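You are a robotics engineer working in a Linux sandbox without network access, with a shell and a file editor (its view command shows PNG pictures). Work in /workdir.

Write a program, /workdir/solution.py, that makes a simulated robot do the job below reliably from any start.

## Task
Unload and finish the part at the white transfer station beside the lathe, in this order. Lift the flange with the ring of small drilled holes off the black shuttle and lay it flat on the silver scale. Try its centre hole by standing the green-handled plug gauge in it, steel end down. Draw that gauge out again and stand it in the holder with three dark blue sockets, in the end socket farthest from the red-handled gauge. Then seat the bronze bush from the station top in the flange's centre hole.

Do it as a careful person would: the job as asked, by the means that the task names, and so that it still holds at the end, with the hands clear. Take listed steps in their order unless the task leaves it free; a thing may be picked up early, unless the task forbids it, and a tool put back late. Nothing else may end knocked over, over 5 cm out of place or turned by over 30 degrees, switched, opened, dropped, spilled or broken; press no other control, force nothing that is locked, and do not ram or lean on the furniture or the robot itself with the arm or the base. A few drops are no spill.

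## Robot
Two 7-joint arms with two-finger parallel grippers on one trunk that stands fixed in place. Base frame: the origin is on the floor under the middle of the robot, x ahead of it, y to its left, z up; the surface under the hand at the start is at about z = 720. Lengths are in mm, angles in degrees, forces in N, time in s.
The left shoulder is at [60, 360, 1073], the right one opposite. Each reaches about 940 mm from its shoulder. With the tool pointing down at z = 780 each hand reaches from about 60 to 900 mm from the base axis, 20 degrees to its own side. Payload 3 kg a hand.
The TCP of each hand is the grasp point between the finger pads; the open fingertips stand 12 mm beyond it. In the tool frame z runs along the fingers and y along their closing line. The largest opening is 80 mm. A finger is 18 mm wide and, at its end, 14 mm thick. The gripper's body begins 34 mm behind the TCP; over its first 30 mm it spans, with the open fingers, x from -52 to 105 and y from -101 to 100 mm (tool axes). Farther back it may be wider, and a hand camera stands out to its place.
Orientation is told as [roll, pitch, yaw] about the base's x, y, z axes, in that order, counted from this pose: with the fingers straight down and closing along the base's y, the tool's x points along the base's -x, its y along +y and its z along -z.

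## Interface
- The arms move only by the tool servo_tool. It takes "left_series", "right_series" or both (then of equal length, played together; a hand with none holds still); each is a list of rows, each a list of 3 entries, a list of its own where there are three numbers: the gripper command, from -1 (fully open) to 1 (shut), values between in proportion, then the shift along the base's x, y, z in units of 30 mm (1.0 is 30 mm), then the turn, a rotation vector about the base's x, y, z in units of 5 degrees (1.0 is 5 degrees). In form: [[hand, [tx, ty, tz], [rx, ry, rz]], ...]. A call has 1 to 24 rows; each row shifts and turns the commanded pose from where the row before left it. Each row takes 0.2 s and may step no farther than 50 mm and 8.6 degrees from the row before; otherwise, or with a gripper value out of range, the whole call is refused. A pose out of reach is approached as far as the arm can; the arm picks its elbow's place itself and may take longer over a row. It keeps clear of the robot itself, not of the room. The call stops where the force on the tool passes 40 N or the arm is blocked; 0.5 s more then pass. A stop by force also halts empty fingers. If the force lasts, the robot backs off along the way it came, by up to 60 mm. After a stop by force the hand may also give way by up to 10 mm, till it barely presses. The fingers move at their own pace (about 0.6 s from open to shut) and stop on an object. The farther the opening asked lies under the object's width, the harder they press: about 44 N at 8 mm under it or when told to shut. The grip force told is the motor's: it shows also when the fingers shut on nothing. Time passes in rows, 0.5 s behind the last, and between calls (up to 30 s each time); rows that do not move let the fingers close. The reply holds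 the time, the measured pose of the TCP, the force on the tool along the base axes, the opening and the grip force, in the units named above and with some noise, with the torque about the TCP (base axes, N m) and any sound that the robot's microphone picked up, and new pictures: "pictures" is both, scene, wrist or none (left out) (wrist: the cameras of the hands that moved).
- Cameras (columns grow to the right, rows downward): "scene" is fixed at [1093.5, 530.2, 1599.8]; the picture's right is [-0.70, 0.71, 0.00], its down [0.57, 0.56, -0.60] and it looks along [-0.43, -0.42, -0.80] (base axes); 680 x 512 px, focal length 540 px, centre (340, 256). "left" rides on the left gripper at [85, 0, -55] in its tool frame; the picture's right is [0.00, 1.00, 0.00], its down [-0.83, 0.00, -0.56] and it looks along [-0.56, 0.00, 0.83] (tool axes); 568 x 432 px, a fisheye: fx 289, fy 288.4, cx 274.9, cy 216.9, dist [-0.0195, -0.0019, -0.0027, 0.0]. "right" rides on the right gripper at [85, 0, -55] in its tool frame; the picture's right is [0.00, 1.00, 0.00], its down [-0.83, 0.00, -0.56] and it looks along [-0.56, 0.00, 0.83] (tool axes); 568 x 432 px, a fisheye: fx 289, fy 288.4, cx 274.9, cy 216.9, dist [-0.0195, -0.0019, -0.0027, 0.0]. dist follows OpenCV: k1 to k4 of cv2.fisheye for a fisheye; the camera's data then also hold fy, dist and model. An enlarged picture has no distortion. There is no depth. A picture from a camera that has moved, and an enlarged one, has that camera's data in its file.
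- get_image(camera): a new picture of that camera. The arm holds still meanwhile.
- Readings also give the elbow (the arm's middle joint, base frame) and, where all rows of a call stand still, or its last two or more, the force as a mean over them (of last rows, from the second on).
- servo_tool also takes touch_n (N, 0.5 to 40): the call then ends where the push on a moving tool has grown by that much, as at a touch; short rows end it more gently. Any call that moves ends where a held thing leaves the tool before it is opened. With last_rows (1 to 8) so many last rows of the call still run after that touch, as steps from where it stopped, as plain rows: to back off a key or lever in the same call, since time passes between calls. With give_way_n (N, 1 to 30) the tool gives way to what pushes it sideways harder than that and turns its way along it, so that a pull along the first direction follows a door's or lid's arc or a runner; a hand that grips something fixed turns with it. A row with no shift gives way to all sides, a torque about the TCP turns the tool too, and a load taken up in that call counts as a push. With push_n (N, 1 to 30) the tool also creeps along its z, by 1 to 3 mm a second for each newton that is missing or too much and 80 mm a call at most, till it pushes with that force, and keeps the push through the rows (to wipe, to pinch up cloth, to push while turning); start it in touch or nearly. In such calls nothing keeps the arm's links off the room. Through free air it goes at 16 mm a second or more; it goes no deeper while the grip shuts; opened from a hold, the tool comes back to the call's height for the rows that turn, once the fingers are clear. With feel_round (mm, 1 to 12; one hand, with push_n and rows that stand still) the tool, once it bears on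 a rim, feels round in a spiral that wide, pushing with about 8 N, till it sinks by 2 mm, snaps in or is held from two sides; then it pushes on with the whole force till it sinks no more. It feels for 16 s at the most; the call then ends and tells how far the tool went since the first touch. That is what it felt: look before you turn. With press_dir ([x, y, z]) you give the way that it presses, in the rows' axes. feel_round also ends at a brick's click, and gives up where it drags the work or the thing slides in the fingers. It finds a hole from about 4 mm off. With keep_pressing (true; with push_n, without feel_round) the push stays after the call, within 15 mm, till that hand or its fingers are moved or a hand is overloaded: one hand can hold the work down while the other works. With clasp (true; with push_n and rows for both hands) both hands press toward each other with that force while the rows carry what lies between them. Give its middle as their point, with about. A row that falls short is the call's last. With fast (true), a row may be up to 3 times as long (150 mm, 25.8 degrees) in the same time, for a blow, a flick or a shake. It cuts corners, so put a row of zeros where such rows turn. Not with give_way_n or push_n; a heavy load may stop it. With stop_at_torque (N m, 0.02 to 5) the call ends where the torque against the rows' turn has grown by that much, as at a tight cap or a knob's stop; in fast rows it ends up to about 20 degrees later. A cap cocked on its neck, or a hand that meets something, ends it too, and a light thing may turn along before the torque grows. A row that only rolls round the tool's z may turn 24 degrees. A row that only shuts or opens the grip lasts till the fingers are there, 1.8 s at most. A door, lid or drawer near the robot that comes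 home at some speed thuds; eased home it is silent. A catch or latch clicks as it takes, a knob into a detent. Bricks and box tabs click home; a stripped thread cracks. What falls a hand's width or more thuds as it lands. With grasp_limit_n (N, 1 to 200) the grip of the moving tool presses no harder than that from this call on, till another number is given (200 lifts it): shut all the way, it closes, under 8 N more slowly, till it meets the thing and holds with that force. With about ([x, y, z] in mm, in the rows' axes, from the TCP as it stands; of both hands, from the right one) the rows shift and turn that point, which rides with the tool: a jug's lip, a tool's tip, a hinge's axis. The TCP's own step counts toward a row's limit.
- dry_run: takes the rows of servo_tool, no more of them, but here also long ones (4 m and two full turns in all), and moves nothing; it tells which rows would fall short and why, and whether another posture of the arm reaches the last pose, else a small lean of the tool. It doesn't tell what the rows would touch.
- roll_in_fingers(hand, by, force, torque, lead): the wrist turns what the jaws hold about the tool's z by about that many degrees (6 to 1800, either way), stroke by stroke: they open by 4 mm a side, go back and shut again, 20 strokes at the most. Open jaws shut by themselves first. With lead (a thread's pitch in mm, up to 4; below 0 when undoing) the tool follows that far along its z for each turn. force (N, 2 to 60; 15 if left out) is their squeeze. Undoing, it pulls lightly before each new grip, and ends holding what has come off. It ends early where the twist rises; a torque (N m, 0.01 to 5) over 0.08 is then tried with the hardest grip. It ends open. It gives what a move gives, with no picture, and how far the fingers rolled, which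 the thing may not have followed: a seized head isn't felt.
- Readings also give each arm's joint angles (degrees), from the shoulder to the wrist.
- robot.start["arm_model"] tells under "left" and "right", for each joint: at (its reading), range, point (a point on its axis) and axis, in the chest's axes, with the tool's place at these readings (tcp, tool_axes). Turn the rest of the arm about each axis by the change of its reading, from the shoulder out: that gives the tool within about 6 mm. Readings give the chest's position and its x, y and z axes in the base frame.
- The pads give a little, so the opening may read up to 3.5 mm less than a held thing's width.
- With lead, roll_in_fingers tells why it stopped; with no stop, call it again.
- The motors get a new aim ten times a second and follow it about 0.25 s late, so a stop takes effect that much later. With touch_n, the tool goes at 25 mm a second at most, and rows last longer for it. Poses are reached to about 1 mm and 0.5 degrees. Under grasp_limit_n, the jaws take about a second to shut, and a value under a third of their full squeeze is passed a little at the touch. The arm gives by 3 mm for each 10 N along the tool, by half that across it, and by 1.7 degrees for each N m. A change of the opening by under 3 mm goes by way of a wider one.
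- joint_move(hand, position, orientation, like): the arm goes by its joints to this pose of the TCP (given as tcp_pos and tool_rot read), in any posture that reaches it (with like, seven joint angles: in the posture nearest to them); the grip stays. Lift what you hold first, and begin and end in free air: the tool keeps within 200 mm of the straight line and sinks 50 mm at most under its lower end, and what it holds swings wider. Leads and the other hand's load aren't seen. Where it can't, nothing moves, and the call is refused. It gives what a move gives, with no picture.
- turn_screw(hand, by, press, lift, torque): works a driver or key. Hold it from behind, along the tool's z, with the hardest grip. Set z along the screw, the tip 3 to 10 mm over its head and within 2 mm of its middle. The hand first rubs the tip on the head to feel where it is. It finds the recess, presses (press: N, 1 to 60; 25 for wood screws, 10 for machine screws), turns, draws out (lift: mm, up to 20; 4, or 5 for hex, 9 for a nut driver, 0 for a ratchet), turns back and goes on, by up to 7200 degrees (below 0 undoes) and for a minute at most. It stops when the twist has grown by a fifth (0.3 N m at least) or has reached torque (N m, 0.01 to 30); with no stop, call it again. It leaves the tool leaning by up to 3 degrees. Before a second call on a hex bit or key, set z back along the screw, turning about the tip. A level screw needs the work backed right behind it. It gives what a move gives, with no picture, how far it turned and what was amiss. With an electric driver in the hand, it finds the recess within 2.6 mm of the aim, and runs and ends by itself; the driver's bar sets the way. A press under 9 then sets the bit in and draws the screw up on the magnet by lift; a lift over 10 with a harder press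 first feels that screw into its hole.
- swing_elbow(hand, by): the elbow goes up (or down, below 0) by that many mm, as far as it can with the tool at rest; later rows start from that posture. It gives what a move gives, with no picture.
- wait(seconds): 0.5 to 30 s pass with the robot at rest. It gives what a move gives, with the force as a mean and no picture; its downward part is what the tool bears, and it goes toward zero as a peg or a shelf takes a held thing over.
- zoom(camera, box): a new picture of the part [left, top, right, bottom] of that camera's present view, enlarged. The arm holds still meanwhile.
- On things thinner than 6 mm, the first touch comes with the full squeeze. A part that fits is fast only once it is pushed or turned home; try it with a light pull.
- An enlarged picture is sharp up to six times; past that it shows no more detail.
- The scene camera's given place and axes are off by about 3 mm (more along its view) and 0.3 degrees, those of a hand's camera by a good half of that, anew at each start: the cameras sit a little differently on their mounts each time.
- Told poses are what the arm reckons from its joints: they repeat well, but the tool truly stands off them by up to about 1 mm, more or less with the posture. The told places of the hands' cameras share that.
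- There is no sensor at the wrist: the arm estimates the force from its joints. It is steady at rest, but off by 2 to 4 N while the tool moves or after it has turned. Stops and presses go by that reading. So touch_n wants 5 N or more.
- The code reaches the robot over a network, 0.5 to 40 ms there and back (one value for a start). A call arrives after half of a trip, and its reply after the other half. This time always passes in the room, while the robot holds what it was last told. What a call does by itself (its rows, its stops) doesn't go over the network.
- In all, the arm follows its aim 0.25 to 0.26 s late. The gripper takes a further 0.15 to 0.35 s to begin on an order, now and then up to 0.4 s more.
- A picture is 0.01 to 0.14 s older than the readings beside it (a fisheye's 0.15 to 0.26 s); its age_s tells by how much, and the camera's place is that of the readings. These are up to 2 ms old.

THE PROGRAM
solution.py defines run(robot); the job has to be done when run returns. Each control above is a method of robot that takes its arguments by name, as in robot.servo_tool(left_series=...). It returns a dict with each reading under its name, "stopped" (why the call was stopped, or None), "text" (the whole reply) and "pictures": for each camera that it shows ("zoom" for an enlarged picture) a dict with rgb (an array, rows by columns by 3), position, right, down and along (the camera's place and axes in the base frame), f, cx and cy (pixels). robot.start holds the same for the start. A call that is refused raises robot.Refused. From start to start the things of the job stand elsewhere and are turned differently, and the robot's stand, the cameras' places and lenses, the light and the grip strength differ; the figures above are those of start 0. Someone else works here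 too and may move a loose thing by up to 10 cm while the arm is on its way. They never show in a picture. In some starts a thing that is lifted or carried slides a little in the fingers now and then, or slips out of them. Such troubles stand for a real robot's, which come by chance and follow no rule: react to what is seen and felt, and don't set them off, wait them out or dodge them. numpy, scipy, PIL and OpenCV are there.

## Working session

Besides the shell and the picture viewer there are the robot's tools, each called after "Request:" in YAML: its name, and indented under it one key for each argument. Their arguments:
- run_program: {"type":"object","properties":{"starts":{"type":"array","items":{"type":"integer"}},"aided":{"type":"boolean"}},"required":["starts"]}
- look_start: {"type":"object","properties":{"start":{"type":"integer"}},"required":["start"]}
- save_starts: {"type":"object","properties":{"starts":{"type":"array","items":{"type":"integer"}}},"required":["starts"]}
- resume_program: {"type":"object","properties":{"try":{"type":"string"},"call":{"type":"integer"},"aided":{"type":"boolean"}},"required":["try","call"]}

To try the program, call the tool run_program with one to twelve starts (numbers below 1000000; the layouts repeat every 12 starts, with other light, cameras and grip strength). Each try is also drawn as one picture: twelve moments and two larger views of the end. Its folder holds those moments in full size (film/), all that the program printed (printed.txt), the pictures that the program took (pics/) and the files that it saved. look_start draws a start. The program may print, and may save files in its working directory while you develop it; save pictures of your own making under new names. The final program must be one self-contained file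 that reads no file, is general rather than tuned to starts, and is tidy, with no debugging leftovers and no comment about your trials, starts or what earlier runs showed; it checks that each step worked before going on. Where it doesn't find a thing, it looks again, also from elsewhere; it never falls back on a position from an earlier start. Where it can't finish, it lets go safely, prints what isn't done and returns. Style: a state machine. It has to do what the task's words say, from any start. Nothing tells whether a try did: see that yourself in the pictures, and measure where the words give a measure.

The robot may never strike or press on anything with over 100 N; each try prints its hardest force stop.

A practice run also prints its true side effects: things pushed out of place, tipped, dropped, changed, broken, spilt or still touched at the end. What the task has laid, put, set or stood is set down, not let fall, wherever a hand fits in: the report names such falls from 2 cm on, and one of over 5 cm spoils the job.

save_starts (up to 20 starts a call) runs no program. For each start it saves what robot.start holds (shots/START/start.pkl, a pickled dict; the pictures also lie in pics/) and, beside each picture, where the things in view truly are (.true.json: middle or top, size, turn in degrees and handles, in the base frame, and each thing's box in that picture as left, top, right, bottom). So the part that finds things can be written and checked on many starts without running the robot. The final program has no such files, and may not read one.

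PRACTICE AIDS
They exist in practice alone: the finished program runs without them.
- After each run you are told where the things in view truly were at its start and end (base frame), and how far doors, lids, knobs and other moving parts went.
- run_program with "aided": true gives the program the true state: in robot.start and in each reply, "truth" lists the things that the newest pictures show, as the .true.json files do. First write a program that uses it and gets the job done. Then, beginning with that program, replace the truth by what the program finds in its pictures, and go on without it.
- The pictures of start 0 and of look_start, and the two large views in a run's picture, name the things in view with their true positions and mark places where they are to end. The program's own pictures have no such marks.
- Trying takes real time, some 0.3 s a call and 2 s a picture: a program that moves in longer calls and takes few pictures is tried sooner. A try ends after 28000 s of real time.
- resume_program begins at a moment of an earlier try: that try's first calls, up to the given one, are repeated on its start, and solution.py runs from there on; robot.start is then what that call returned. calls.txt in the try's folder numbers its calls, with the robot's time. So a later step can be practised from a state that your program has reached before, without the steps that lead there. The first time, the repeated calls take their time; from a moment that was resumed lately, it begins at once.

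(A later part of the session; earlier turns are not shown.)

```bash
cd /workdir; cat dev/src/50_planning.py dev/src/60_robot.py dev/src/70_handling.py
```

```text
# ---------------------------------------------------------------- the arms' build, and planning

UPPER_ARM, FOREARM, FOREARM_DROOP, WRIST_OFFSET, WRIST_LENGTH = 326.6, 392.8, 12.1, 88.0, 207.0
FULL_OPENING, FINGERTIP = 80.0, 12.0
LEAST_ROOM, ROUTE_ROOM, AMPLE_ROOM = 6.0, 18.0, 60.0

# The gripper body and its corners, the box and camera on it, and the last link;
# then that link's beak and cable, which are mirrored on the right arm.
HAND_BALLS = np.vstack([
    balls(22, [0], np.linspace(-82, 82, 9), [-54, -80]), balls(10, [-9, 9], [-93, 93], [-42]),
    balls(18, [-36], [-8, 8], [-48, -68]), balls(24, [90], [-4, 4], [-59]),
    balls(13, [65], [0], [-80]), balls(13, [47], [0], [-92]),
    balls(36, [0], [0], [-92]), balls(50, [0], [0], [-135, -170, -207, -240])])
LEFT_WRIST_BALLS = np.vstack([balls(34, [-12, 12], [60], [-128]), balls(16, [0], [-88, -62], [-112])])

Posture = namedtuple("Posture", "wrist elbow hinge slack")


def finger_balls(opening):
    sides = np.array([-1, 1])
    return np.vstack([balls(8, [-3, 3], sides * (opening / 2 + 7), [4, -4]),
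                      balls(12, [0], sides * (opening / 2 + 16), [-15, -27])])


def hand_solids(opening):
    """What hides a hand camera's view: the gripper's body and its fingers."""
    return [box((-28, 28), (-105, 105), (-100, -34))] + [
        box((-10, 10), side * (opening / 2 + np.array(ys)), zs)
        for side in (-1, 1) for ys, zs in (((0.5, 16), (-8, FINGERTIP)), ((7, 30), (-35, -6)))]


class Build:
    """An arm's geometry, with the elbow over the line from the shoulder to the wrist."""

    def __init__(self, shoulder, side):
        self.shoulder, self.side = shoulder, side
        self.column = drum(95, (0, shoulder[2] + 70), *shoulder[:2])
        self.balls = np.vstack([HAND_BALLS, LEFT_WRIST_BALLS * [1, side, 1, 1]])

    def easy_yaw(self, points):
        """The yaw that has the last joint in the middle of its range."""
        return bearing(points[..., :3] - self.shoulder) - 45.0 * self.side

    def poses(self, tools):
        """Poses for tool frames, each yaw counted the way round that the last joint can take."""
        poses = pose_of(tools)
        easy = self.easy_yaw(poses)
        poses[..., 5] = easy + wrap(poses[..., 5] - easy)
        return poses

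    def posture(self, poses):
        """Where the joints are, and how far (mm or degrees) the arm is from a limit."""
        tools = frame_of(poses)
        axis = axis_of(tools)
        root = origin_of(tools) - WRIST_LENGTH * axis
        forearm = unit((root - self.shoulder) * [1, 1, 0]) - 0.5 * UP
        for _ in range(4):
            outward = unit(forearm - dot(forearm, axis)[..., None] * axis)
            wrist = root - WRIST_OFFSET * outward
            span = np.linalg.norm(wrist - self.shoulder, axis=-1, keepdims=True)
            ahead = (wrist - self.shoulder) / span
            above = unit(UP - ahead[..., 2:] * ahead)
            rise = np.arccos(np.clip((FOREARM ** 2 + span ** 2 - UPPER_ARM ** 2) / (2 * FOREARM * span), -1, 1))
            droop = rise + np.radians(FOREARM_DROOP)
            forearm = ahead * np.cos(droop) - above * np.sin(droop)
        elbow = wrist - FOREARM * (ahead * np.cos(rise) - above * np.sin(rise))
        hinge = np.cross(outward, axis)
        bend = np.degrees(np.arccos(dot(forearm, axis).clip(-1, 1)))
        back = -tools[..., :3, 0]
        twist = np.degrees(np.arctan2(dot(back, hinge), dot(back, outward))) + 45.0 * self.side
        roughly = poses[..., 5] - self.easy_yaw(poses)
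        twist = roughly + wrap(twist - roughly)
        slack = np.min([UPPER_ARM + FOREARM - span[..., 0], apart(wrist, self.shoulder) - 190.0,
                        bend - 10.0, 2 * (158.0 - np.abs(twist))], axis=0)
        return Posture(wrist, elbow, hinge * self.side, slack)

    def solids(self, pose):
        """The arm in rough, as it stands in the way of the other arm or of the scene camera."""
        wrist, elbow, hinge, _ = self.posture(pose)
        hand = [box((-32, 32), (-105, 105), (-125, -34)), box((-52, 112), (-20, 20), (-100, -36)),
                box((-10, 10), (-68, 68), (-34, FINGERTIP)), drum(70, (-280, -100))]
        return placed(hand, frame_of(pose)) + [
            rod(wrist - 15 * hinge, wrist + 80 * hinge, 60), rod(wrist + 30 * hinge, elbow, 80),
            rod(elbow, self.shoulder, 100), self.column]


class Planner:
    """Measures the room that an arm, with what it holds, has among solids, and finds it ways."""

    METRIC = np.array([1, 1, 1, 3, 3, 1.8])

    def __init__(self, build, solids, opening, load=np.zeros((0, 4))):
        self.build = build
        self.solids = [*solids, build.column]
        self.balls = np.vstack([build.balls, finger_balls(opening), load])

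    def room(self, poses):
        wrist, elbow, hinge, slack = self.build.posture(poses)
        room = np.minimum(slack, AMPLE_ROOM)
        live = np.flatnonzero(room > -AMPLE_ROOM / 4)
        back = unit(elbow - wrist)
        links = [wrist + aside * hinge + behind * back
                 for aside, behind in ((-5, 0), (35, 0), (72, 0), (65, 70), (45, 140), (10, 210))]
        centres = np.concatenate([carry_points(frame_of(poses)[live], self.balls[:, :3]),
                                  np.stack(links, axis=1)[live]], axis=1)
        radii = np.r_[self.balls[:, 3], np.full(len(links), 56.0)]
        lows, highs = (centres - radii[:, None]).min(axis=1), (centres + radii[:, None]).max(axis=1)
        for solid in self.solids:
            middle, extent = origin_of(solid.frame), np.abs(solid.frame[:3, :3]) @ solid.half
            gap = np.maximum(lows - middle - extent, middle - extent - highs).max(axis=1)
            near = gap < room[live].clip(0)
            room[live[near]] = np.minimum(room[live[near]], (solid.distance(centres[near]) - radii).min(axis=1))
        return room

    def length(self, a, b):
        return np.linalg.norm((b - a) * self.METRIC, axis=-1)

    def line(self, a, b):
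        return np.linspace(a, b, 2 + int(self.length(a, b) / 8))

    def paced(self, a, b):
        """A pose for each row from a to b: close together at the ends and where room is tight."""
        poses = self.line(a, b)
        from_ends = np.minimum(self.length(a, poses), self.length(b, poses))
        pace = np.clip(np.minimum(0.5 * self.room(poses), 8 + 0.5 * from_ends), 9, 30)
        rows = np.maximum(self.length(poses[0], poses[1]) / pace[1:], np.abs(poses[1] - poses[0])[3:].sum() / 7.5)
        clock = np.r_[0, np.cumsum(rows + 1e-6)]
        shares = np.interp(np.linspace(0, clock[-1], int(clock[-1]) + 2), clock, np.linspace(0, 1, len(poses)))
        return a + np.r_[shares[1:], 1][:, None] * (b - a)

    def route(self, start, goal):
        """Corners of a free way: straight, else over the top, else round by random trees."""
        ends = self.room(np.array([start, goal]))

        def free(*corners):
            poses = np.vstack([self.line(a, b) for a, b in zip(corners, corners[1:])])
            wanted = np.minimum(ends[0] - 2 + 0.08 * self.length(start, poses),
                                ends[1] - 2 + 0.08 * self.length(goal, poses))
            return np.all(self.room(poses) >= wanted.clip(max=ROUTE_ROOM))

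        if free(start, goal):
            return [start, goal]
        for level in max(start[2], goal[2]) + np.arange(0, 260, 20):
            over_start, over_goal = raised(start, level - start[2]), raised(goal, level - goal[2])
            for bends in ([], [np.r_[over_goal[:3], start[3:]]], [np.r_[over_start[:3], goal[3:]]]):
                corners = [start, over_start, *bends, over_goal, goal]
                if free(*corners):
                    return self.shortened(corners, free)
        corners = self.explore(start, goal, free)
        return corners and self.shortened(corners, free)

    def explore(self, start, goal, free):
        random = np.random.default_rng(0)
        trees = [[[start]], [[goal]]]
        for attempt in range(1200):
            aim = start + random.uniform(0, 1, 6) * (goal - start)
            aim = raised(aim, 60) + random.normal(0, [90, 90, 70, 6, 10, 30])
            reached = []
            for tree in trees if attempt % 2 else trees[::-1]:
                branch = tree[np.argmin(self.length(np.array([way[-1] for way in tree]), aim))]
                for pose in np.linspace(branch[-1], aim, 2 + int(self.length(branch[-1], aim) / 40))[1:]:
                    if not free(branch[-1], pose):
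                        break
                    branch = branch + [pose]
                    tree.append(branch)
                aim = branch[-1]
                reached.append(branch)
            if np.allclose(reached[0][-1], reached[1][-1]):
                corners = reached[0] + reached[1][::-1]
                return corners if attempt % 2 else corners[::-1]
        return None

    @staticmethod
    def shortened(corners, free):
        kept = [0]
        while kept[-1] < len(corners) - 1:
            here = kept[-1]
            kept.append(next(k for k in range(len(corners) - 1, here, -1)
                             if k == here + 1 or free(corners[here], corners[k])))
        return [corners[k] for k in kept]


# ---------------------------------------------------------------- arms and cameras

class Setback(Exception):
    """Something did not go as it should; the job may try again."""


class Dropped(Setback):
    """The thing is no longer in the fingers."""


class Arm(Build):
    """Moves one arm and keeps its latest readings."""

    def __init__(self, robot, name):
        start = robot.start
        shoulder = np.array(start["arm_model"][name]["point"][1]) @ np.array(start["chest axes"])
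        super().__init__(start["chest position"] + shoulder, 1 if name == "left" else -1)
        self.robot, self.name = robot, name
        self.opening = FULL_OPENING
        self.read(start)
        self.aim = self.pose

    def read(self, reply):
        self.tool = frame_of([*reply[f"{self.name}_tcp_pos"], *reply[f"{self.name}_tool_rot"]])
        self.pose = self.poses(self.tool)
        self.width = reply[f"{self.name}_width"]

    def play(self, poses, **options):
        """Pass through the poses, one in each row.  Tell why the arm stopped early, if it did."""
        for first in range(0, len(poses), 24):
            part = np.array([self.aim, *poses[first:first + 24]])
            axes = Rotation.from_euler("xyz", part[:, 3:], degrees=True)
            turns = (axes[1:] * axes[:-1].inv()).as_rotvec(degrees=True)
            rows = [[1 - 2 * self.opening / FULL_OPENING, (step / 30).tolist(), (twist / 5).tolist()]
                    for step, twist in zip(np.diff(part[:, :3], axis=0), turns)]
            reply = self.robot.servo_tool(**{f"{self.name}_series": rows}, **options)
            self.read(reply)
            self.aim = self.pose if reply["stopped"] or "push_n" in options else part[-1]
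            if reply["stopped"]:
                return reply["stopped"]
        return None

    def slide(self, goal, pace=8.0, **options):
        """Go straight to a pose, by that many mm in each row, and come to rest."""
        change = np.abs(goal - self.aim)
        rows = int(max(np.linalg.norm(change[:3]) / pace, change[3:].sum() / 3)) + 1
        return self.play([*np.linspace(self.aim, goal, rows + 1)[1:], goal], **options)

    def settle(self, goal):
        """Go to a pose nearby, and take out what error the arm leaves."""
        for _ in range(5):
            stop = self.slide(goal)
            error = np.abs(self.pose - goal)
            if stop or (error[:3].max() < 0.35 and error[3:5].max() < 0.25):
                return stop
            self.aim = goal + 0.8 * (self.pose - goal)
        self.aim = goal
        return None

    def feel(self, goal, force=10.0):
        """Creep toward a pose until something is touched; return how far short of it that is."""
        self.slide(goal, pace=2.5, touch_n=force)
        return np.linalg.norm(self.pose[:3] - goal[:3])

    def press(self, force, **options):
        return self.play([self.aim] * 6, push_n=force, press_dir=[0, 0, -1], **options)

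    def set_fingers(self, opening):
        self.opening = opening
        self.play([self.aim] * 3)


class Camera:
    """Takes views, corrected for the camera's tint and for how it sits on its mount."""

    def __init__(self, robot, name, arm=None):
        self.robot, self.name, self.arm = robot, name, arm
        self.first = robot.start["pictures"][name]
        self.cast = colour_cast(self.first)
        self.offset = np.zeros(3)
        if arm:
            view = self.view(self.first)
            guesses = [arm.tool @ frame([0.83 * k, y, -0.56 * k]) for k in (-3, 0, 3) for y in (-1.5, 1.5)]
            self.correct(arm.tool, best_fit(fit_shape([view], OPEN_FINGERS, guess, (3, 3, 3, 0, 0, 0), 4)
                                            for guess in guesses))

    def mount_axes(self):
        return self.arm.tool[:3, :3] if self.arm else np.eye(3)

    def correct(self, known, fit):
        """Shift the camera so that a thing of known place is seen there."""
        if fit.score > FIND_SCORE:
            self.offset += (origin_of(known) - origin_of(fit.frame)) @ self.mount_axes()

    def view(self, picture, blockers=()):
        return View(picture, picture["position"] + self.mount_axes() @ self.offset, self.cast, blockers)

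    def take(self, blockers):
        return self.view(self.robot.get_image(camera=self.name)["pictures"][self.name], blockers)

    def enlarge(self, view, points):
        """An enlarged view of those of the points that the view has in its frame."""
        pixels = view.pixels(points[view.frames(points)])
        if not len(pixels):
            return view
        corners = np.clip([pixels.min(axis=0) - 20, pixels.max(axis=0) + 20], 0, view.size)
        reply = self.robot.zoom(camera=self.name, box=[int(k) for k in corners.ravel()])
        return self.view(reply["pictures"]["zoom"], view.blockers)


# ---------------------------------------------------------------- how things are held and put

# A hold is the tool's frame in the thing's frame, with a cost.  Makeshift holds only serve to
# stand a thing on the station top.  The load is the thing as spheres.
Hold = namedtuple("Hold", "tool cost")
Handling = namedtuple("Handling", "holds makeshifts opening widths load")
Choice = namedtuple("Choice", "pose rest cost")
Plan = namedtuple("Plan", "arm hold pose spot cost")


def pitched_holds(height, costs):
    return [Hold(frame_of([0, 0, height, 0, pitch, 0]), cost) for pitch, cost in costs.items()]


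HANDLING = {
    # One finger goes into the centre hole and the other over the rim.
    FLANGE: Handling([Hold(frame_of([0, side * 51.5, 20, 0, 0, 0]), 0) for side in (-1, 1)], [],
                     FULL_OPENING, (73.0, 79.0),
                     np.vstack([np.c_[ring(radius, z, count=count)[:, :3], np.full(count, size)]
                                for radius, z, count, size in ((83, 29, 24, 8), (55, 34, 8, 14), (22, 11, 8, 11))])),
    GAUGE: Handling(pitched_holds(92, {20: 0, 10: 3, 28: 3, 0: 8, 36: 10}),
                    pitched_holds(85, {-25: 10, -50: 15, 75: 25}), 50.0, (12.0, 20.0),
                    np.vstack([balls(16, [0], [0], [14, 26]), balls(10, [0], [0], [48, 64])])),
    BUSH: Handling(pitched_holds(31, {10: 0, 0: 1, 20: 3, 28: 8, -12: 8, 35: 15}),
                   pitched_holds(26, {-24: 10, -42: 15, 60: 15}), 56.0, (26.0, 38.0),
                   balls(18, [0], [0], [16])),
}
HOVER = 45.0
SPINS = spin(np.arange(0.0, 360.0, 10.0))


def tightness(room):
    return np.where(room < LEAST_ROOM, np.inf, (30.0 - room).clip(0) ** 2 / 20)


def load_of(name, hold):
    load = HANDLING[name].load
    return np.c_[carry_points(np.linalg.inv(hold), load[:, :3]), load[:, 3]]


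def best_turn(planner, rests, costs, hold, yaw):
    """Of a round thing's possible rests, and the turns of a hold about it, choose the best."""
    tools = (rests[:, None] @ SPINS @ hold).reshape(-1, 4, 4)
    poses = planner.build.poses(tools)
    costs = (np.repeat(costs, len(SPINS)) + 0.02 * np.abs(poses[:, 5] - yaw)
             + 25 * np.abs(tools[:, 2, 1]) + np.where(slant(-axis_of(tools)) > 78, np.inf, 0))
    room = planner.build.posture(poses).slack
    live = np.argsort(costs + tightness(room))[:400]
    for height in (0.0, HOVER / 2, HOVER + 5):
        room[live] = np.minimum(room[live], planner.room(raised(poses[live], height)))
    roofed = np.min([planner.room(raised(poses[live], height)) for height in (90, 130)], axis=0) < 0
    totals = costs[live] + tightness(room[live]) + 6 * roofed
    best = live[totals.argmin()]
    return Choice(poses[best], rests[best // len(SPINS)], totals.min())


def scale_margin(points):
    """How far a hub at these points of the scale's frame is from the edge and from the tare key."""
    edge_gap = np.min(SCALE_HALF - np.abs(points[..., :2]), axis=-1)
    return np.minimum(edge_gap, apart(points, TARE_KEY) - 25) - HUB_RADIUS


def scale_rests(scale):
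    points = balls(0, np.arange(-60, 61, 6), np.arange(-84, 85, 6), [SCALE_TOP])[:, :3]
    points = points[scale_margin(points) > -10]
    return scale @ frame(points), 2 * apart(points, np.zeros(2)) - 3 * scale_margin(points).clip(max=0)


def far_socket(holder, red_gauge):
    sockets = holder @ frame([[x, 0, SOCKET_FLOOR] for x in (-SOCKET_PITCH, SOCKET_PITCH)])
    return sockets[apart(origin_of(sockets), origin_of(red_gauge)).argmax()]
```

```bash
cd /workdir; cat dev/src/80_job.py
```

```text
# ---------------------------------------------------------------- the job

# A step takes a thing to a support, where it sinks by that depth.
Step = namedtuple("Step", "thing support depth words")
STEPS = (
    Step(FLANGE, SCALE, 0.0, "lay the flange on the scale"),
    Step(GAUGE, FLANGE, BORE_MOUTH, "stand the green gauge in the flange's centre hole"),
    Step(GAUGE, HOLDER, SOCKET_TOP - SOCKET_FLOOR, "stand the green gauge in the holder"),
    Step(BUSH, FLANGE, COLLAR_SEAT, "seat the bush in the flange"),
)
SETBACKS_ALLOWED = 10
LOOKOUT_HEIGHT = STATION_TOP + 255.0


class Cell:
    """The robot at the station: it looks, and moves its arms clear of what it has seen."""

    def __init__(self, robot):
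        self.robot = robot
        self.arms = [Arm(robot, name) for name in ("left", "right")]
        self.eyes = {arm: Camera(robot, arm.name, arm) for arm in self.arms}
        self.scene = Camera(robot, "scene")
        self.bench = Bench()
        self.held = self.hold = None

    def other(self, arm):
        return self.arms[arm is self.arms[0]]

    def held_place(self):
        return self.arm.tool @ np.linalg.inv(self.hold)

    def blockers(self, camera):
        return [solid for arm in self.arms for solid in
                (placed(hand_solids(arm.width), arm.tool) if arm is camera.arm else arm.solids(arm.pose))]

    def behind_load(self, view):
        if not self.held:
            return view
        view = copy.copy(view)
        view.blockers = view.blockers + placed(MODELS[self.held].solids, self.held_place())
        return view

    def glance(self, camera=None):
        """Take a view, with the working hand's camera if no other is named, and learn from it."""
        camera = camera or self.eyes[self.arm]
        view = camera.take(self.blockers(camera))
        self.bench.review(self.behind_load(view), [name for name in MODELS if name != self.held])
        return view

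    def inspect(self, name, view):
        """Measure a thing close to the working hand, in a view and in an enlargement of it."""
        place = self.bench.places[name]
        detail = self.eyes[self.arm].enlarge(view, outline_points(name, place))
        views = [self.behind_load(detail)]
        fit = self.bench.track(views, name, place, reach=5)
        loose = self.bench.track(views, name, fit.frame, LOOSE, 4)
        fit = loose if loose.score > fit.score + 0.12 else fit
        if fit.score < KEEP_SCORE:
            self.bench.missing.add(name)
            raise Setback(f"the {name} is not where it was seen")
        self.bench.note(name, fit.frame, detail.grain(origin_of(place)))
        return fit.frame

    def travel(self, arm, goal, short=0.0):
        """Go to a pose by a free way, slowly where there is little room; maybe stop short of it."""
        other = self.other(arm)
        load = [load_of(self.held, self.hold)] if self.held and arm is self.arm else []
        planner = Planner(arm, self.bench.solids() + other.solids(other.pose), max(arm.width, arm.opening), *load)
        corners = planner.route(arm.aim, goal)
        if corners is None:
            raise Setback(f"the {arm.name} arm finds no free way")
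        poses = np.vstack([planner.paced(a, b) for a, b in zip(corners, corners[1:])])
        poses = poses[:np.argmax(apart(poses, goal) < short) + 1] if short else poses
        stop = arm.play([*poses, poses[-1]])
        self.check_grip()
        if stop or np.linalg.norm(arm.pose[:3] - arm.aim[:3]) > 12:
            raise Setback(f"the {arm.name} arm did not get through ({stop or 'it fell short'})")

    def check_grip(self):
        if self.held:
            least, most = HANDLING[self.held].widths
            if not least < self.arm.width < most:
                raise Dropped(f"the {self.held} is not in the fingers")

    def park(self, arm):
        pose = np.r_[arm.shoulder + 520 * heading(20.0 * arm.side) + 10 * UP, 0, 0, 0]
        if np.abs(arm.aim - pose).max() > 10:
            self.travel(arm, pose)

    def engage(self, arm):
        """Make this the working arm, with the other out of its way."""
        self.park(self.other(arm))
        self.arm = arm

    def nearer_arm(self, point):
        return min(self.arms, key=lambda arm: apart(arm.shoulder, point))

    def look_over(self, point, yaw=None):
        """Look down on a point from above all that stands on the station."""
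        arm, other = self.arm, self.other(self.arm)
        yaw = arm.aim[5] if yaw is None else yaw
        backs, yaws = balls(0, [0, 70, 140, 210], yaw + np.arange(-270, 271, 15), [0])[:, :2].T
        spots = np.r_[point[:2], LOOKOUT_HEIGHT] - backs[:, None] * heading(yaws)
        poses = np.c_[spots, 0 * yaws, 0 * yaws, yaws]
        room = Planner(arm, self.bench.solids() + other.solids(other.pose), FULL_OPENING).room(poses)
        costs = 3 * tightness(room) + 0.4 * backs + 0.3 * np.abs(yaws - yaw)
        if np.isfinite(costs.min()):
            self.travel(arm, poses[costs.argmin()])
        return self.glance()

    def search(self, names):
        """Look for those of the things that are missing: where they were, then all over the station."""
        points = [origin_of(self.bench.places[name]) for name in names
                  if name in self.bench.missing and name in self.bench.places]
        points += list(carry_points(self.bench.station, np.array(
            [[-400, -120, 0], [-400, 80, 0], [-100, 40, 0], [-60, -240, 0], [-400, -330, 0]])))
        for point in points:
            if not self.bench.missing.intersection(names):
                return
            self.engage(self.nearer_arm(point))
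            self.look_over(point)
            self.glance(self.scene)
        if self.bench.missing.intersection(names):
            self.park(self.arm)
            view = self.glance(self.scene)
            for point in points:
                self.bench.review(self.scene.enlarge(view, point + ring(230, 50)[:, :3]),
                                  self.bench.missing.intersection(names))
        if self.bench.missing.intersection(names):
            raise Setback(f"not found: {', '.join(sorted(self.bench.missing.intersection(names)))}")


class Job(Cell):
    """The state machine.  Each state is a method that returns the next state."""

    def __init__(self, robot):
        super().__init__(robot)
        self.steps = list(STEPS)
        self.setbacks = Counter()
        self.plan = None

    def run(self):
        state = self.survey
        while state:
            try:
                state = state()
            except (Setback, self.robot.Refused) as setback:
                print(f"Setback while going to {self.step.words}: {setback}.")
                self.setbacks[self.step] += 1
                if isinstance(setback, Dropped):
                    self.bench.note(self.held, self.held_place())
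                    self.bench.forget(self.held)
                    self.held = None
                state = self.recover if self.setbacks[self.step] <= SETBACKS_ALLOWED else self.give_up

    @property
    def step(self):
        return self.steps[0] if self.steps else STEPS[-1]

    # Choosing the hand, the hold and the resting place.

    def rests(self, spot=None):
        """Where the step's thing may come to rest, with costs; a spot is a stopover on the way."""
        places = self.bench.places
        if spot is not None:
            return spot[None], np.zeros(1)
        if self.step.support == SCALE:
            return scale_rests(places[SCALE])
        if self.step.support == HOLDER:
            return self.rests(far_socket(places[HOLDER], places[RED_GAUGE]))
        return self.rests(places[FLANGE] @ frame(UP * (BORE_MOUTH - self.step.depth)))

    def choose_rest(self, arm, hold, yaw, spot):
        thing = self.step.thing
        beneath = () if spot is not None else (HOLDER,) if self.step.support == HOLDER else (FLANGE, SCALE)
        solids = self.bench.solids(thing, *beneath)
        planner = Planner(arm, solids, HANDLING[thing].opening, load_of(thing, hold))
        return best_turn(planner, *self.rests(spot), hold, yaw)

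    def plan_move(self, place, spot=None):
        """The best way to take the thing from a place to its support or to a spot, if there is one."""
        handling = HANDLING[self.step.thing]
        solids = self.bench.solids(self.step.thing)
        plans = []
        for arm, hold in itertools.product(self.arms, handling.holds + handling.makeshifts * (spot is not None)):
            pick = best_turn(Planner(arm, solids, handling.opening), place[None], [0], hold.tool, arm.aim[5])
            if np.isfinite(pick.cost):
                put = self.choose_rest(arm, hold.tool, pick.pose[5], spot)
                cost = pick.cost + put.cost + hold.cost + 4 * (arm is not self.arm)
                plans.append(Plan(arm, hold.tool, pick.pose, spot, cost))
        return min((plan for plan in plans if np.isfinite(plan.cost)), key=lambda plan: plan.cost, default=None)

    def free_spots(self, near):
        """Places on the open part of the station top, the roomiest first."""
        points = carry_points(self.bench.station, balls(0, range(-440, 101, 30), range(-335, -109, 25), [0])[:, :3])
        room = np.min([solid.distance(points + UP * height) for solid in self.bench.solids(self.step.thing)[1:]
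                       for height in (5, 45)], axis=0)
        order = np.argsort(0.02 * apart(points, near) - room.clip(max=70))
        return frame(points[order[room[order] > 28]][:25])

    def make_plan(self):
        place = self.bench.places[self.step.thing]
        plan = self.plan_move(place)
        if plan:
            return plan
        if self.step.thing != FLANGE:
            options = []
            for spot in self.free_spots(origin_of(place)):
                onward = self.plan_move(spot)
                plan = onward and self.plan_move(place, spot)
                if plan:
                    options.append(plan._replace(cost=plan.cost + onward.cost))
                if len(options) == 4:
                    break
            if options:
                return min(options, key=lambda plan: plan.cost)
        self.bench.missing.add(self.step.thing)
        raise Setback(f"no hand can take the {self.step.thing} there")

    # The states.

    def survey(self):
        """Find the station and the things on it."""
        cameras = [self.scene, *self.eyes.values()]
        views = [camera.view(camera.first, self.blockers(camera)) for camera in cameras]
        for arm, yaw in itertools.product(self.arms, (-20, 15, -55)):
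            if self.bench.find_station(views):
                break
            self.engage(arm)
            self.travel(arm, np.r_[arm.shoulder + 520 * heading(yaw * arm.side) + 30 * UP, 0, 0, yaw * arm.side])
            views = [camera.take(self.blockers(camera)) for camera in (self.scene, self.eyes[arm])]
        if self.bench.station is None:
            print("The station was not found.")
            return self.give_up
        middle = carry_points(self.bench.station, np.array([[-260.0, -100.0, 0.0]]))[0]
        self.engage(self.nearer_arm(middle))
        overview = self.look_over(middle, bearing(self.bench.station[:3, 0]) - 90 * self.arm.side)
        fit = self.bench.fit_station([overview, *views[1:]], STANDING)
        if fit.score > KEEP_SCORE:
            self.bench.station = fit.frame
        self.scene.correct(self.bench.station, self.bench.fit_station(views[:1], (8, 8, 8, 0, 0, 0)))
        for view in views[::-1]:
            self.bench.review(view, [name for name in MODELS if name in self.bench.missing])
        return self.locate

    def locate(self):
        """See where the step's things are now, and choose a hand."""
        needed = [self.step.thing, self.step.support] + [RED_GAUGE] * (self.step.support == HOLDER)
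        self.search(needed)
        self.plan = self.make_plan()
        self.engage(self.plan.arm)
        if apart(self.arm.pose, self.plan.pose) > 60:
            self.look_over(origin_of(self.bench.places[self.step.thing]), self.plan.pose[5])
            self.search(needed)
            self.plan = self.make_plan()
            self.engage(self.plan.arm)
        return self.approach

    def approach(self):
        """Bring the open fingers over the thing, and measure it from there."""
        thing, arm, plan = self.step.thing, self.arm, self.plan
        arm.opening = HANDLING[thing].opening
        self.travel(arm, raised(plan.pose, HOVER))
        expected = frame_of(plan.pose) @ np.linalg.inv(plan.hold)
        seen = self.inspect(thing, self.glance())
        place = frame(origin_of(seen), swing(axis_of(expected), axis_of(seen)) @ expected[:3, :3])
        pose = arm.poses(place @ plan.hold)
        planner = Planner(arm, self.bench.solids(thing), arm.opening)
        if planner.length(pose, plan.pose) > 20 or planner.room(planner.line(arm.aim, pose)).min() < 2:
            raise Setback(f"the {thing} or something near it has moved")
        self.plan = plan._replace(pose=pose)
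        return self.grip

    def grip(self):
        """Lower the fingers round the thing, shut them and lift it."""
        thing, arm, pose = self.step.thing, self.arm, self.plan.pose
        place = self.bench.places[thing]
        way_in = axis_of(place) if thing == FLANGE else UP
        above = shifted(pose, way_in * (28 if thing == FLANGE else 15))
        stop = arm.slide(shifted(pose, way_in * (HOVER - 5))) or arm.settle(above)
        if stop or (arm.feel(pose) > 3 and arm.feel(pose, 14) > 3):
            raise Setback(f"the fingers met something before they were round the {thing}")
        arm.settle(pose)
        arm.set_fingers(0.0)
        self.held, self.hold = thing, self.plan.hold
        self.bench.forget(thing)
        self.check_grip()
        stop = arm.slide(raised(arm.aim, HOVER + 5), pace=4)
        self.check_grip()
        if stop:
            raise Setback(f"the {thing} did not come free")
        return self.carry

    def carry(self):
        """Bring the thing over its resting place, with a look ahead on the way."""
        for short in (150.0, 0.0):
            goal = raised(self.choose_rest(self.arm, self.hold, self.arm.aim[5], self.plan.spot).pose, HOVER + 5)
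            self.travel(self.arm, goal, short)
            if short:
                self.glance(self.scene)
                self.measure_hold(self.glance())
        return self.align

    def measure_hold(self, view):
        """See how the thing sits in the fingers."""
        self.check_grip()
        place = self.held_place()
        views = [view if self.held == FLANGE else self.eyes[self.arm].enlarge(view, outline_points(self.held, place))]
        fit = self.bench.track(views, self.held, place, (3, 3, 0, 0, 0, 8), 4)
        loose = self.bench.track(views, self.held, place, LOOSE, 8)
        fit = loose if loose.score > fit.score + 0.08 else fit
        if fit.score > KEEP_SCORE:
            place = frame(origin_of(fit.frame), swing(axis_of(place), axis_of(fit.frame)) @ place[:3, :3])
            self.hold = np.linalg.inv(place) @ self.arm.tool

    def align(self):
        """Line the thing up just over its resting place, by sight."""
        arm, spot = self.arm, self.plan.spot
        depth = self.step.depth if spot is None else 0.0
        for _ in range(4):
            view = self.glance()
            self.measure_hold(view)
            if depth:
                self.inspect(self.step.support, view)
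            else:
                self.glance(self.scene)
            choice = self.choose_rest(arm, self.hold, arm.aim[5], spot)
            place = self.held_place()
            rest = frame(origin_of(choice.rest), swing(axis_of(place), UP) @ place[:3, :3])
            self.rest = rest
            goal = raised(arm.poses(rest @ self.hold), depth + 5)
            miss = np.linalg.norm(goal[:3] - arm.pose[:3])
            if apart(origin_of(rest), origin_of(place)) > 25:
                raise Setback(f"the {self.step.support} has moved")
            arm.settle(goal)
            if miss < 2 or not depth:
                break
        return self.lower

    def lower(self):
        """Lower the thing until it bears on its support."""
        arm = self.arm
        depth = self.step.depth if self.plan.spot is None else 0.0
        home = arm.poses(self.rest @ self.hold)
        arm.feel(raised(arm.aim, home[2] - 8 - arm.aim[2]))
        self.check_grip()
        if depth and arm.pose[2] - home[2] > depth - 8:
            arm.press(10, feel_round=5)
            arm.feel(raised(arm.aim, home[2] - 8 - arm.aim[2]))
            self.check_grip()
        if arm.pose[2] - home[2] > max(depth - 10, 6):
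            raise Setback(f"the {self.held} does not go down")
        return self.release

    def release(self):
        """Let go, and draw the fingers clear."""
        arm, thing = self.arm, self.held
        arm.set_fingers(HANDLING[thing].opening)
        self.held = None
        self.bench.note(thing, self.rest)
        if thing == BUSH and self.plan.spot is None:
            return self.press_home
        arm.slide(raised(arm.aim, HOVER), pace=5)
        return self.verify if self.plan.spot is None else self.locate

    def press_home(self):
        """Push the bush down with the fingertips until its collar bears."""
        arm = self.arm
        arm.slide(raised(arm.aim, 20), pace=5)
        arm.set_fingers(12.0)
        tip = carry_points(arm.tool, FINGERTIP * UP[None])[0]
        arm.slide(shifted(arm.aim, (origin_of(self.rest) - tip) * [1, 1, 0]))
        arm.feel(raised(arm.aim, -30), 14)
        arm.slide(raised(arm.aim, HOVER))
        arm.set_fingers(FULL_OPENING)
        return self.verify

    def is_done(self, step):
        places = self.bench.places
        place = places[step.thing]
        if step.support == SCALE:
            foot = origin_of(np.linalg.inv(places[SCALE]) @ place)
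            return slant(axis_of(place)) < 4 and abs(foot[2] - SCALE_TOP) < 6 and scale_margin(foot) > -14
        seat = (far_socket(places[HOLDER], places[RED_GAUGE]) if step.support == HOLDER
                else places[FLANGE] @ frame(UP * (BORE_MOUTH - step.depth)))
        miss = origin_of(place) - origin_of(seat)
        return slant(axis_of(place)) < 8 and np.hypot(*miss[:2]) < 6 and abs(miss[2]) < 6

    def verify(self):
        """Check that the thing stands by itself where it should."""
        step = self.step
        self.robot.wait(seconds=1.5)
        view = self.look_over(origin_of(self.rest)) if step.thing == FLANGE else self.glance()
        self.inspect(step.thing, view)
        if not self.is_done(step):
            raise Setback(f"the {step.thing} does not rest where it should")
        if step.thing == FLANGE:
            place, scale = self.bench.places[FLANGE], origin_of(self.bench.places[SCALE])
            plan = self.plan_move(place)
            if plan and not self.setbacks["centre"]:
                better = self.choose_rest(plan.arm, plan.hold, plan.pose[5], None).rest
                if apart(origin_of(better), scale) < apart(origin_of(place), scale) - 25:
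                    self.setbacks["centre"] += 1
                    return self.locate
        print(f"Done: {step.words}.")
        self.steps.pop(0)
        return self.locate if self.steps else self.finish

    def recover(self):
        """Back off upward, and take the step up again."""
        arm = self.arm
        if not self.held:
            arm.set_fingers(max(arm.opening, HANDLING[self.step.thing].opening))
        planner = Planner(arm, self.bench.solids(*MODELS), arm.width)
        if planner.room(planner.line(raised(arm.aim, 20), raised(arm.aim, HOVER))).min() > 0:
            arm.slide(raised(arm.aim, HOVER))
        return self.carry if self.held else self.locate

    def finish(self):
        self.look_over(origin_of(self.bench.places[FLANGE]))
        self.park(self.arm)
        print("The job is done.")

    def give_up(self):
        print("Not done: " + "; ".join(step.words for step in self.steps) + ".")


def run(robot):
    Job(robot).run()
```

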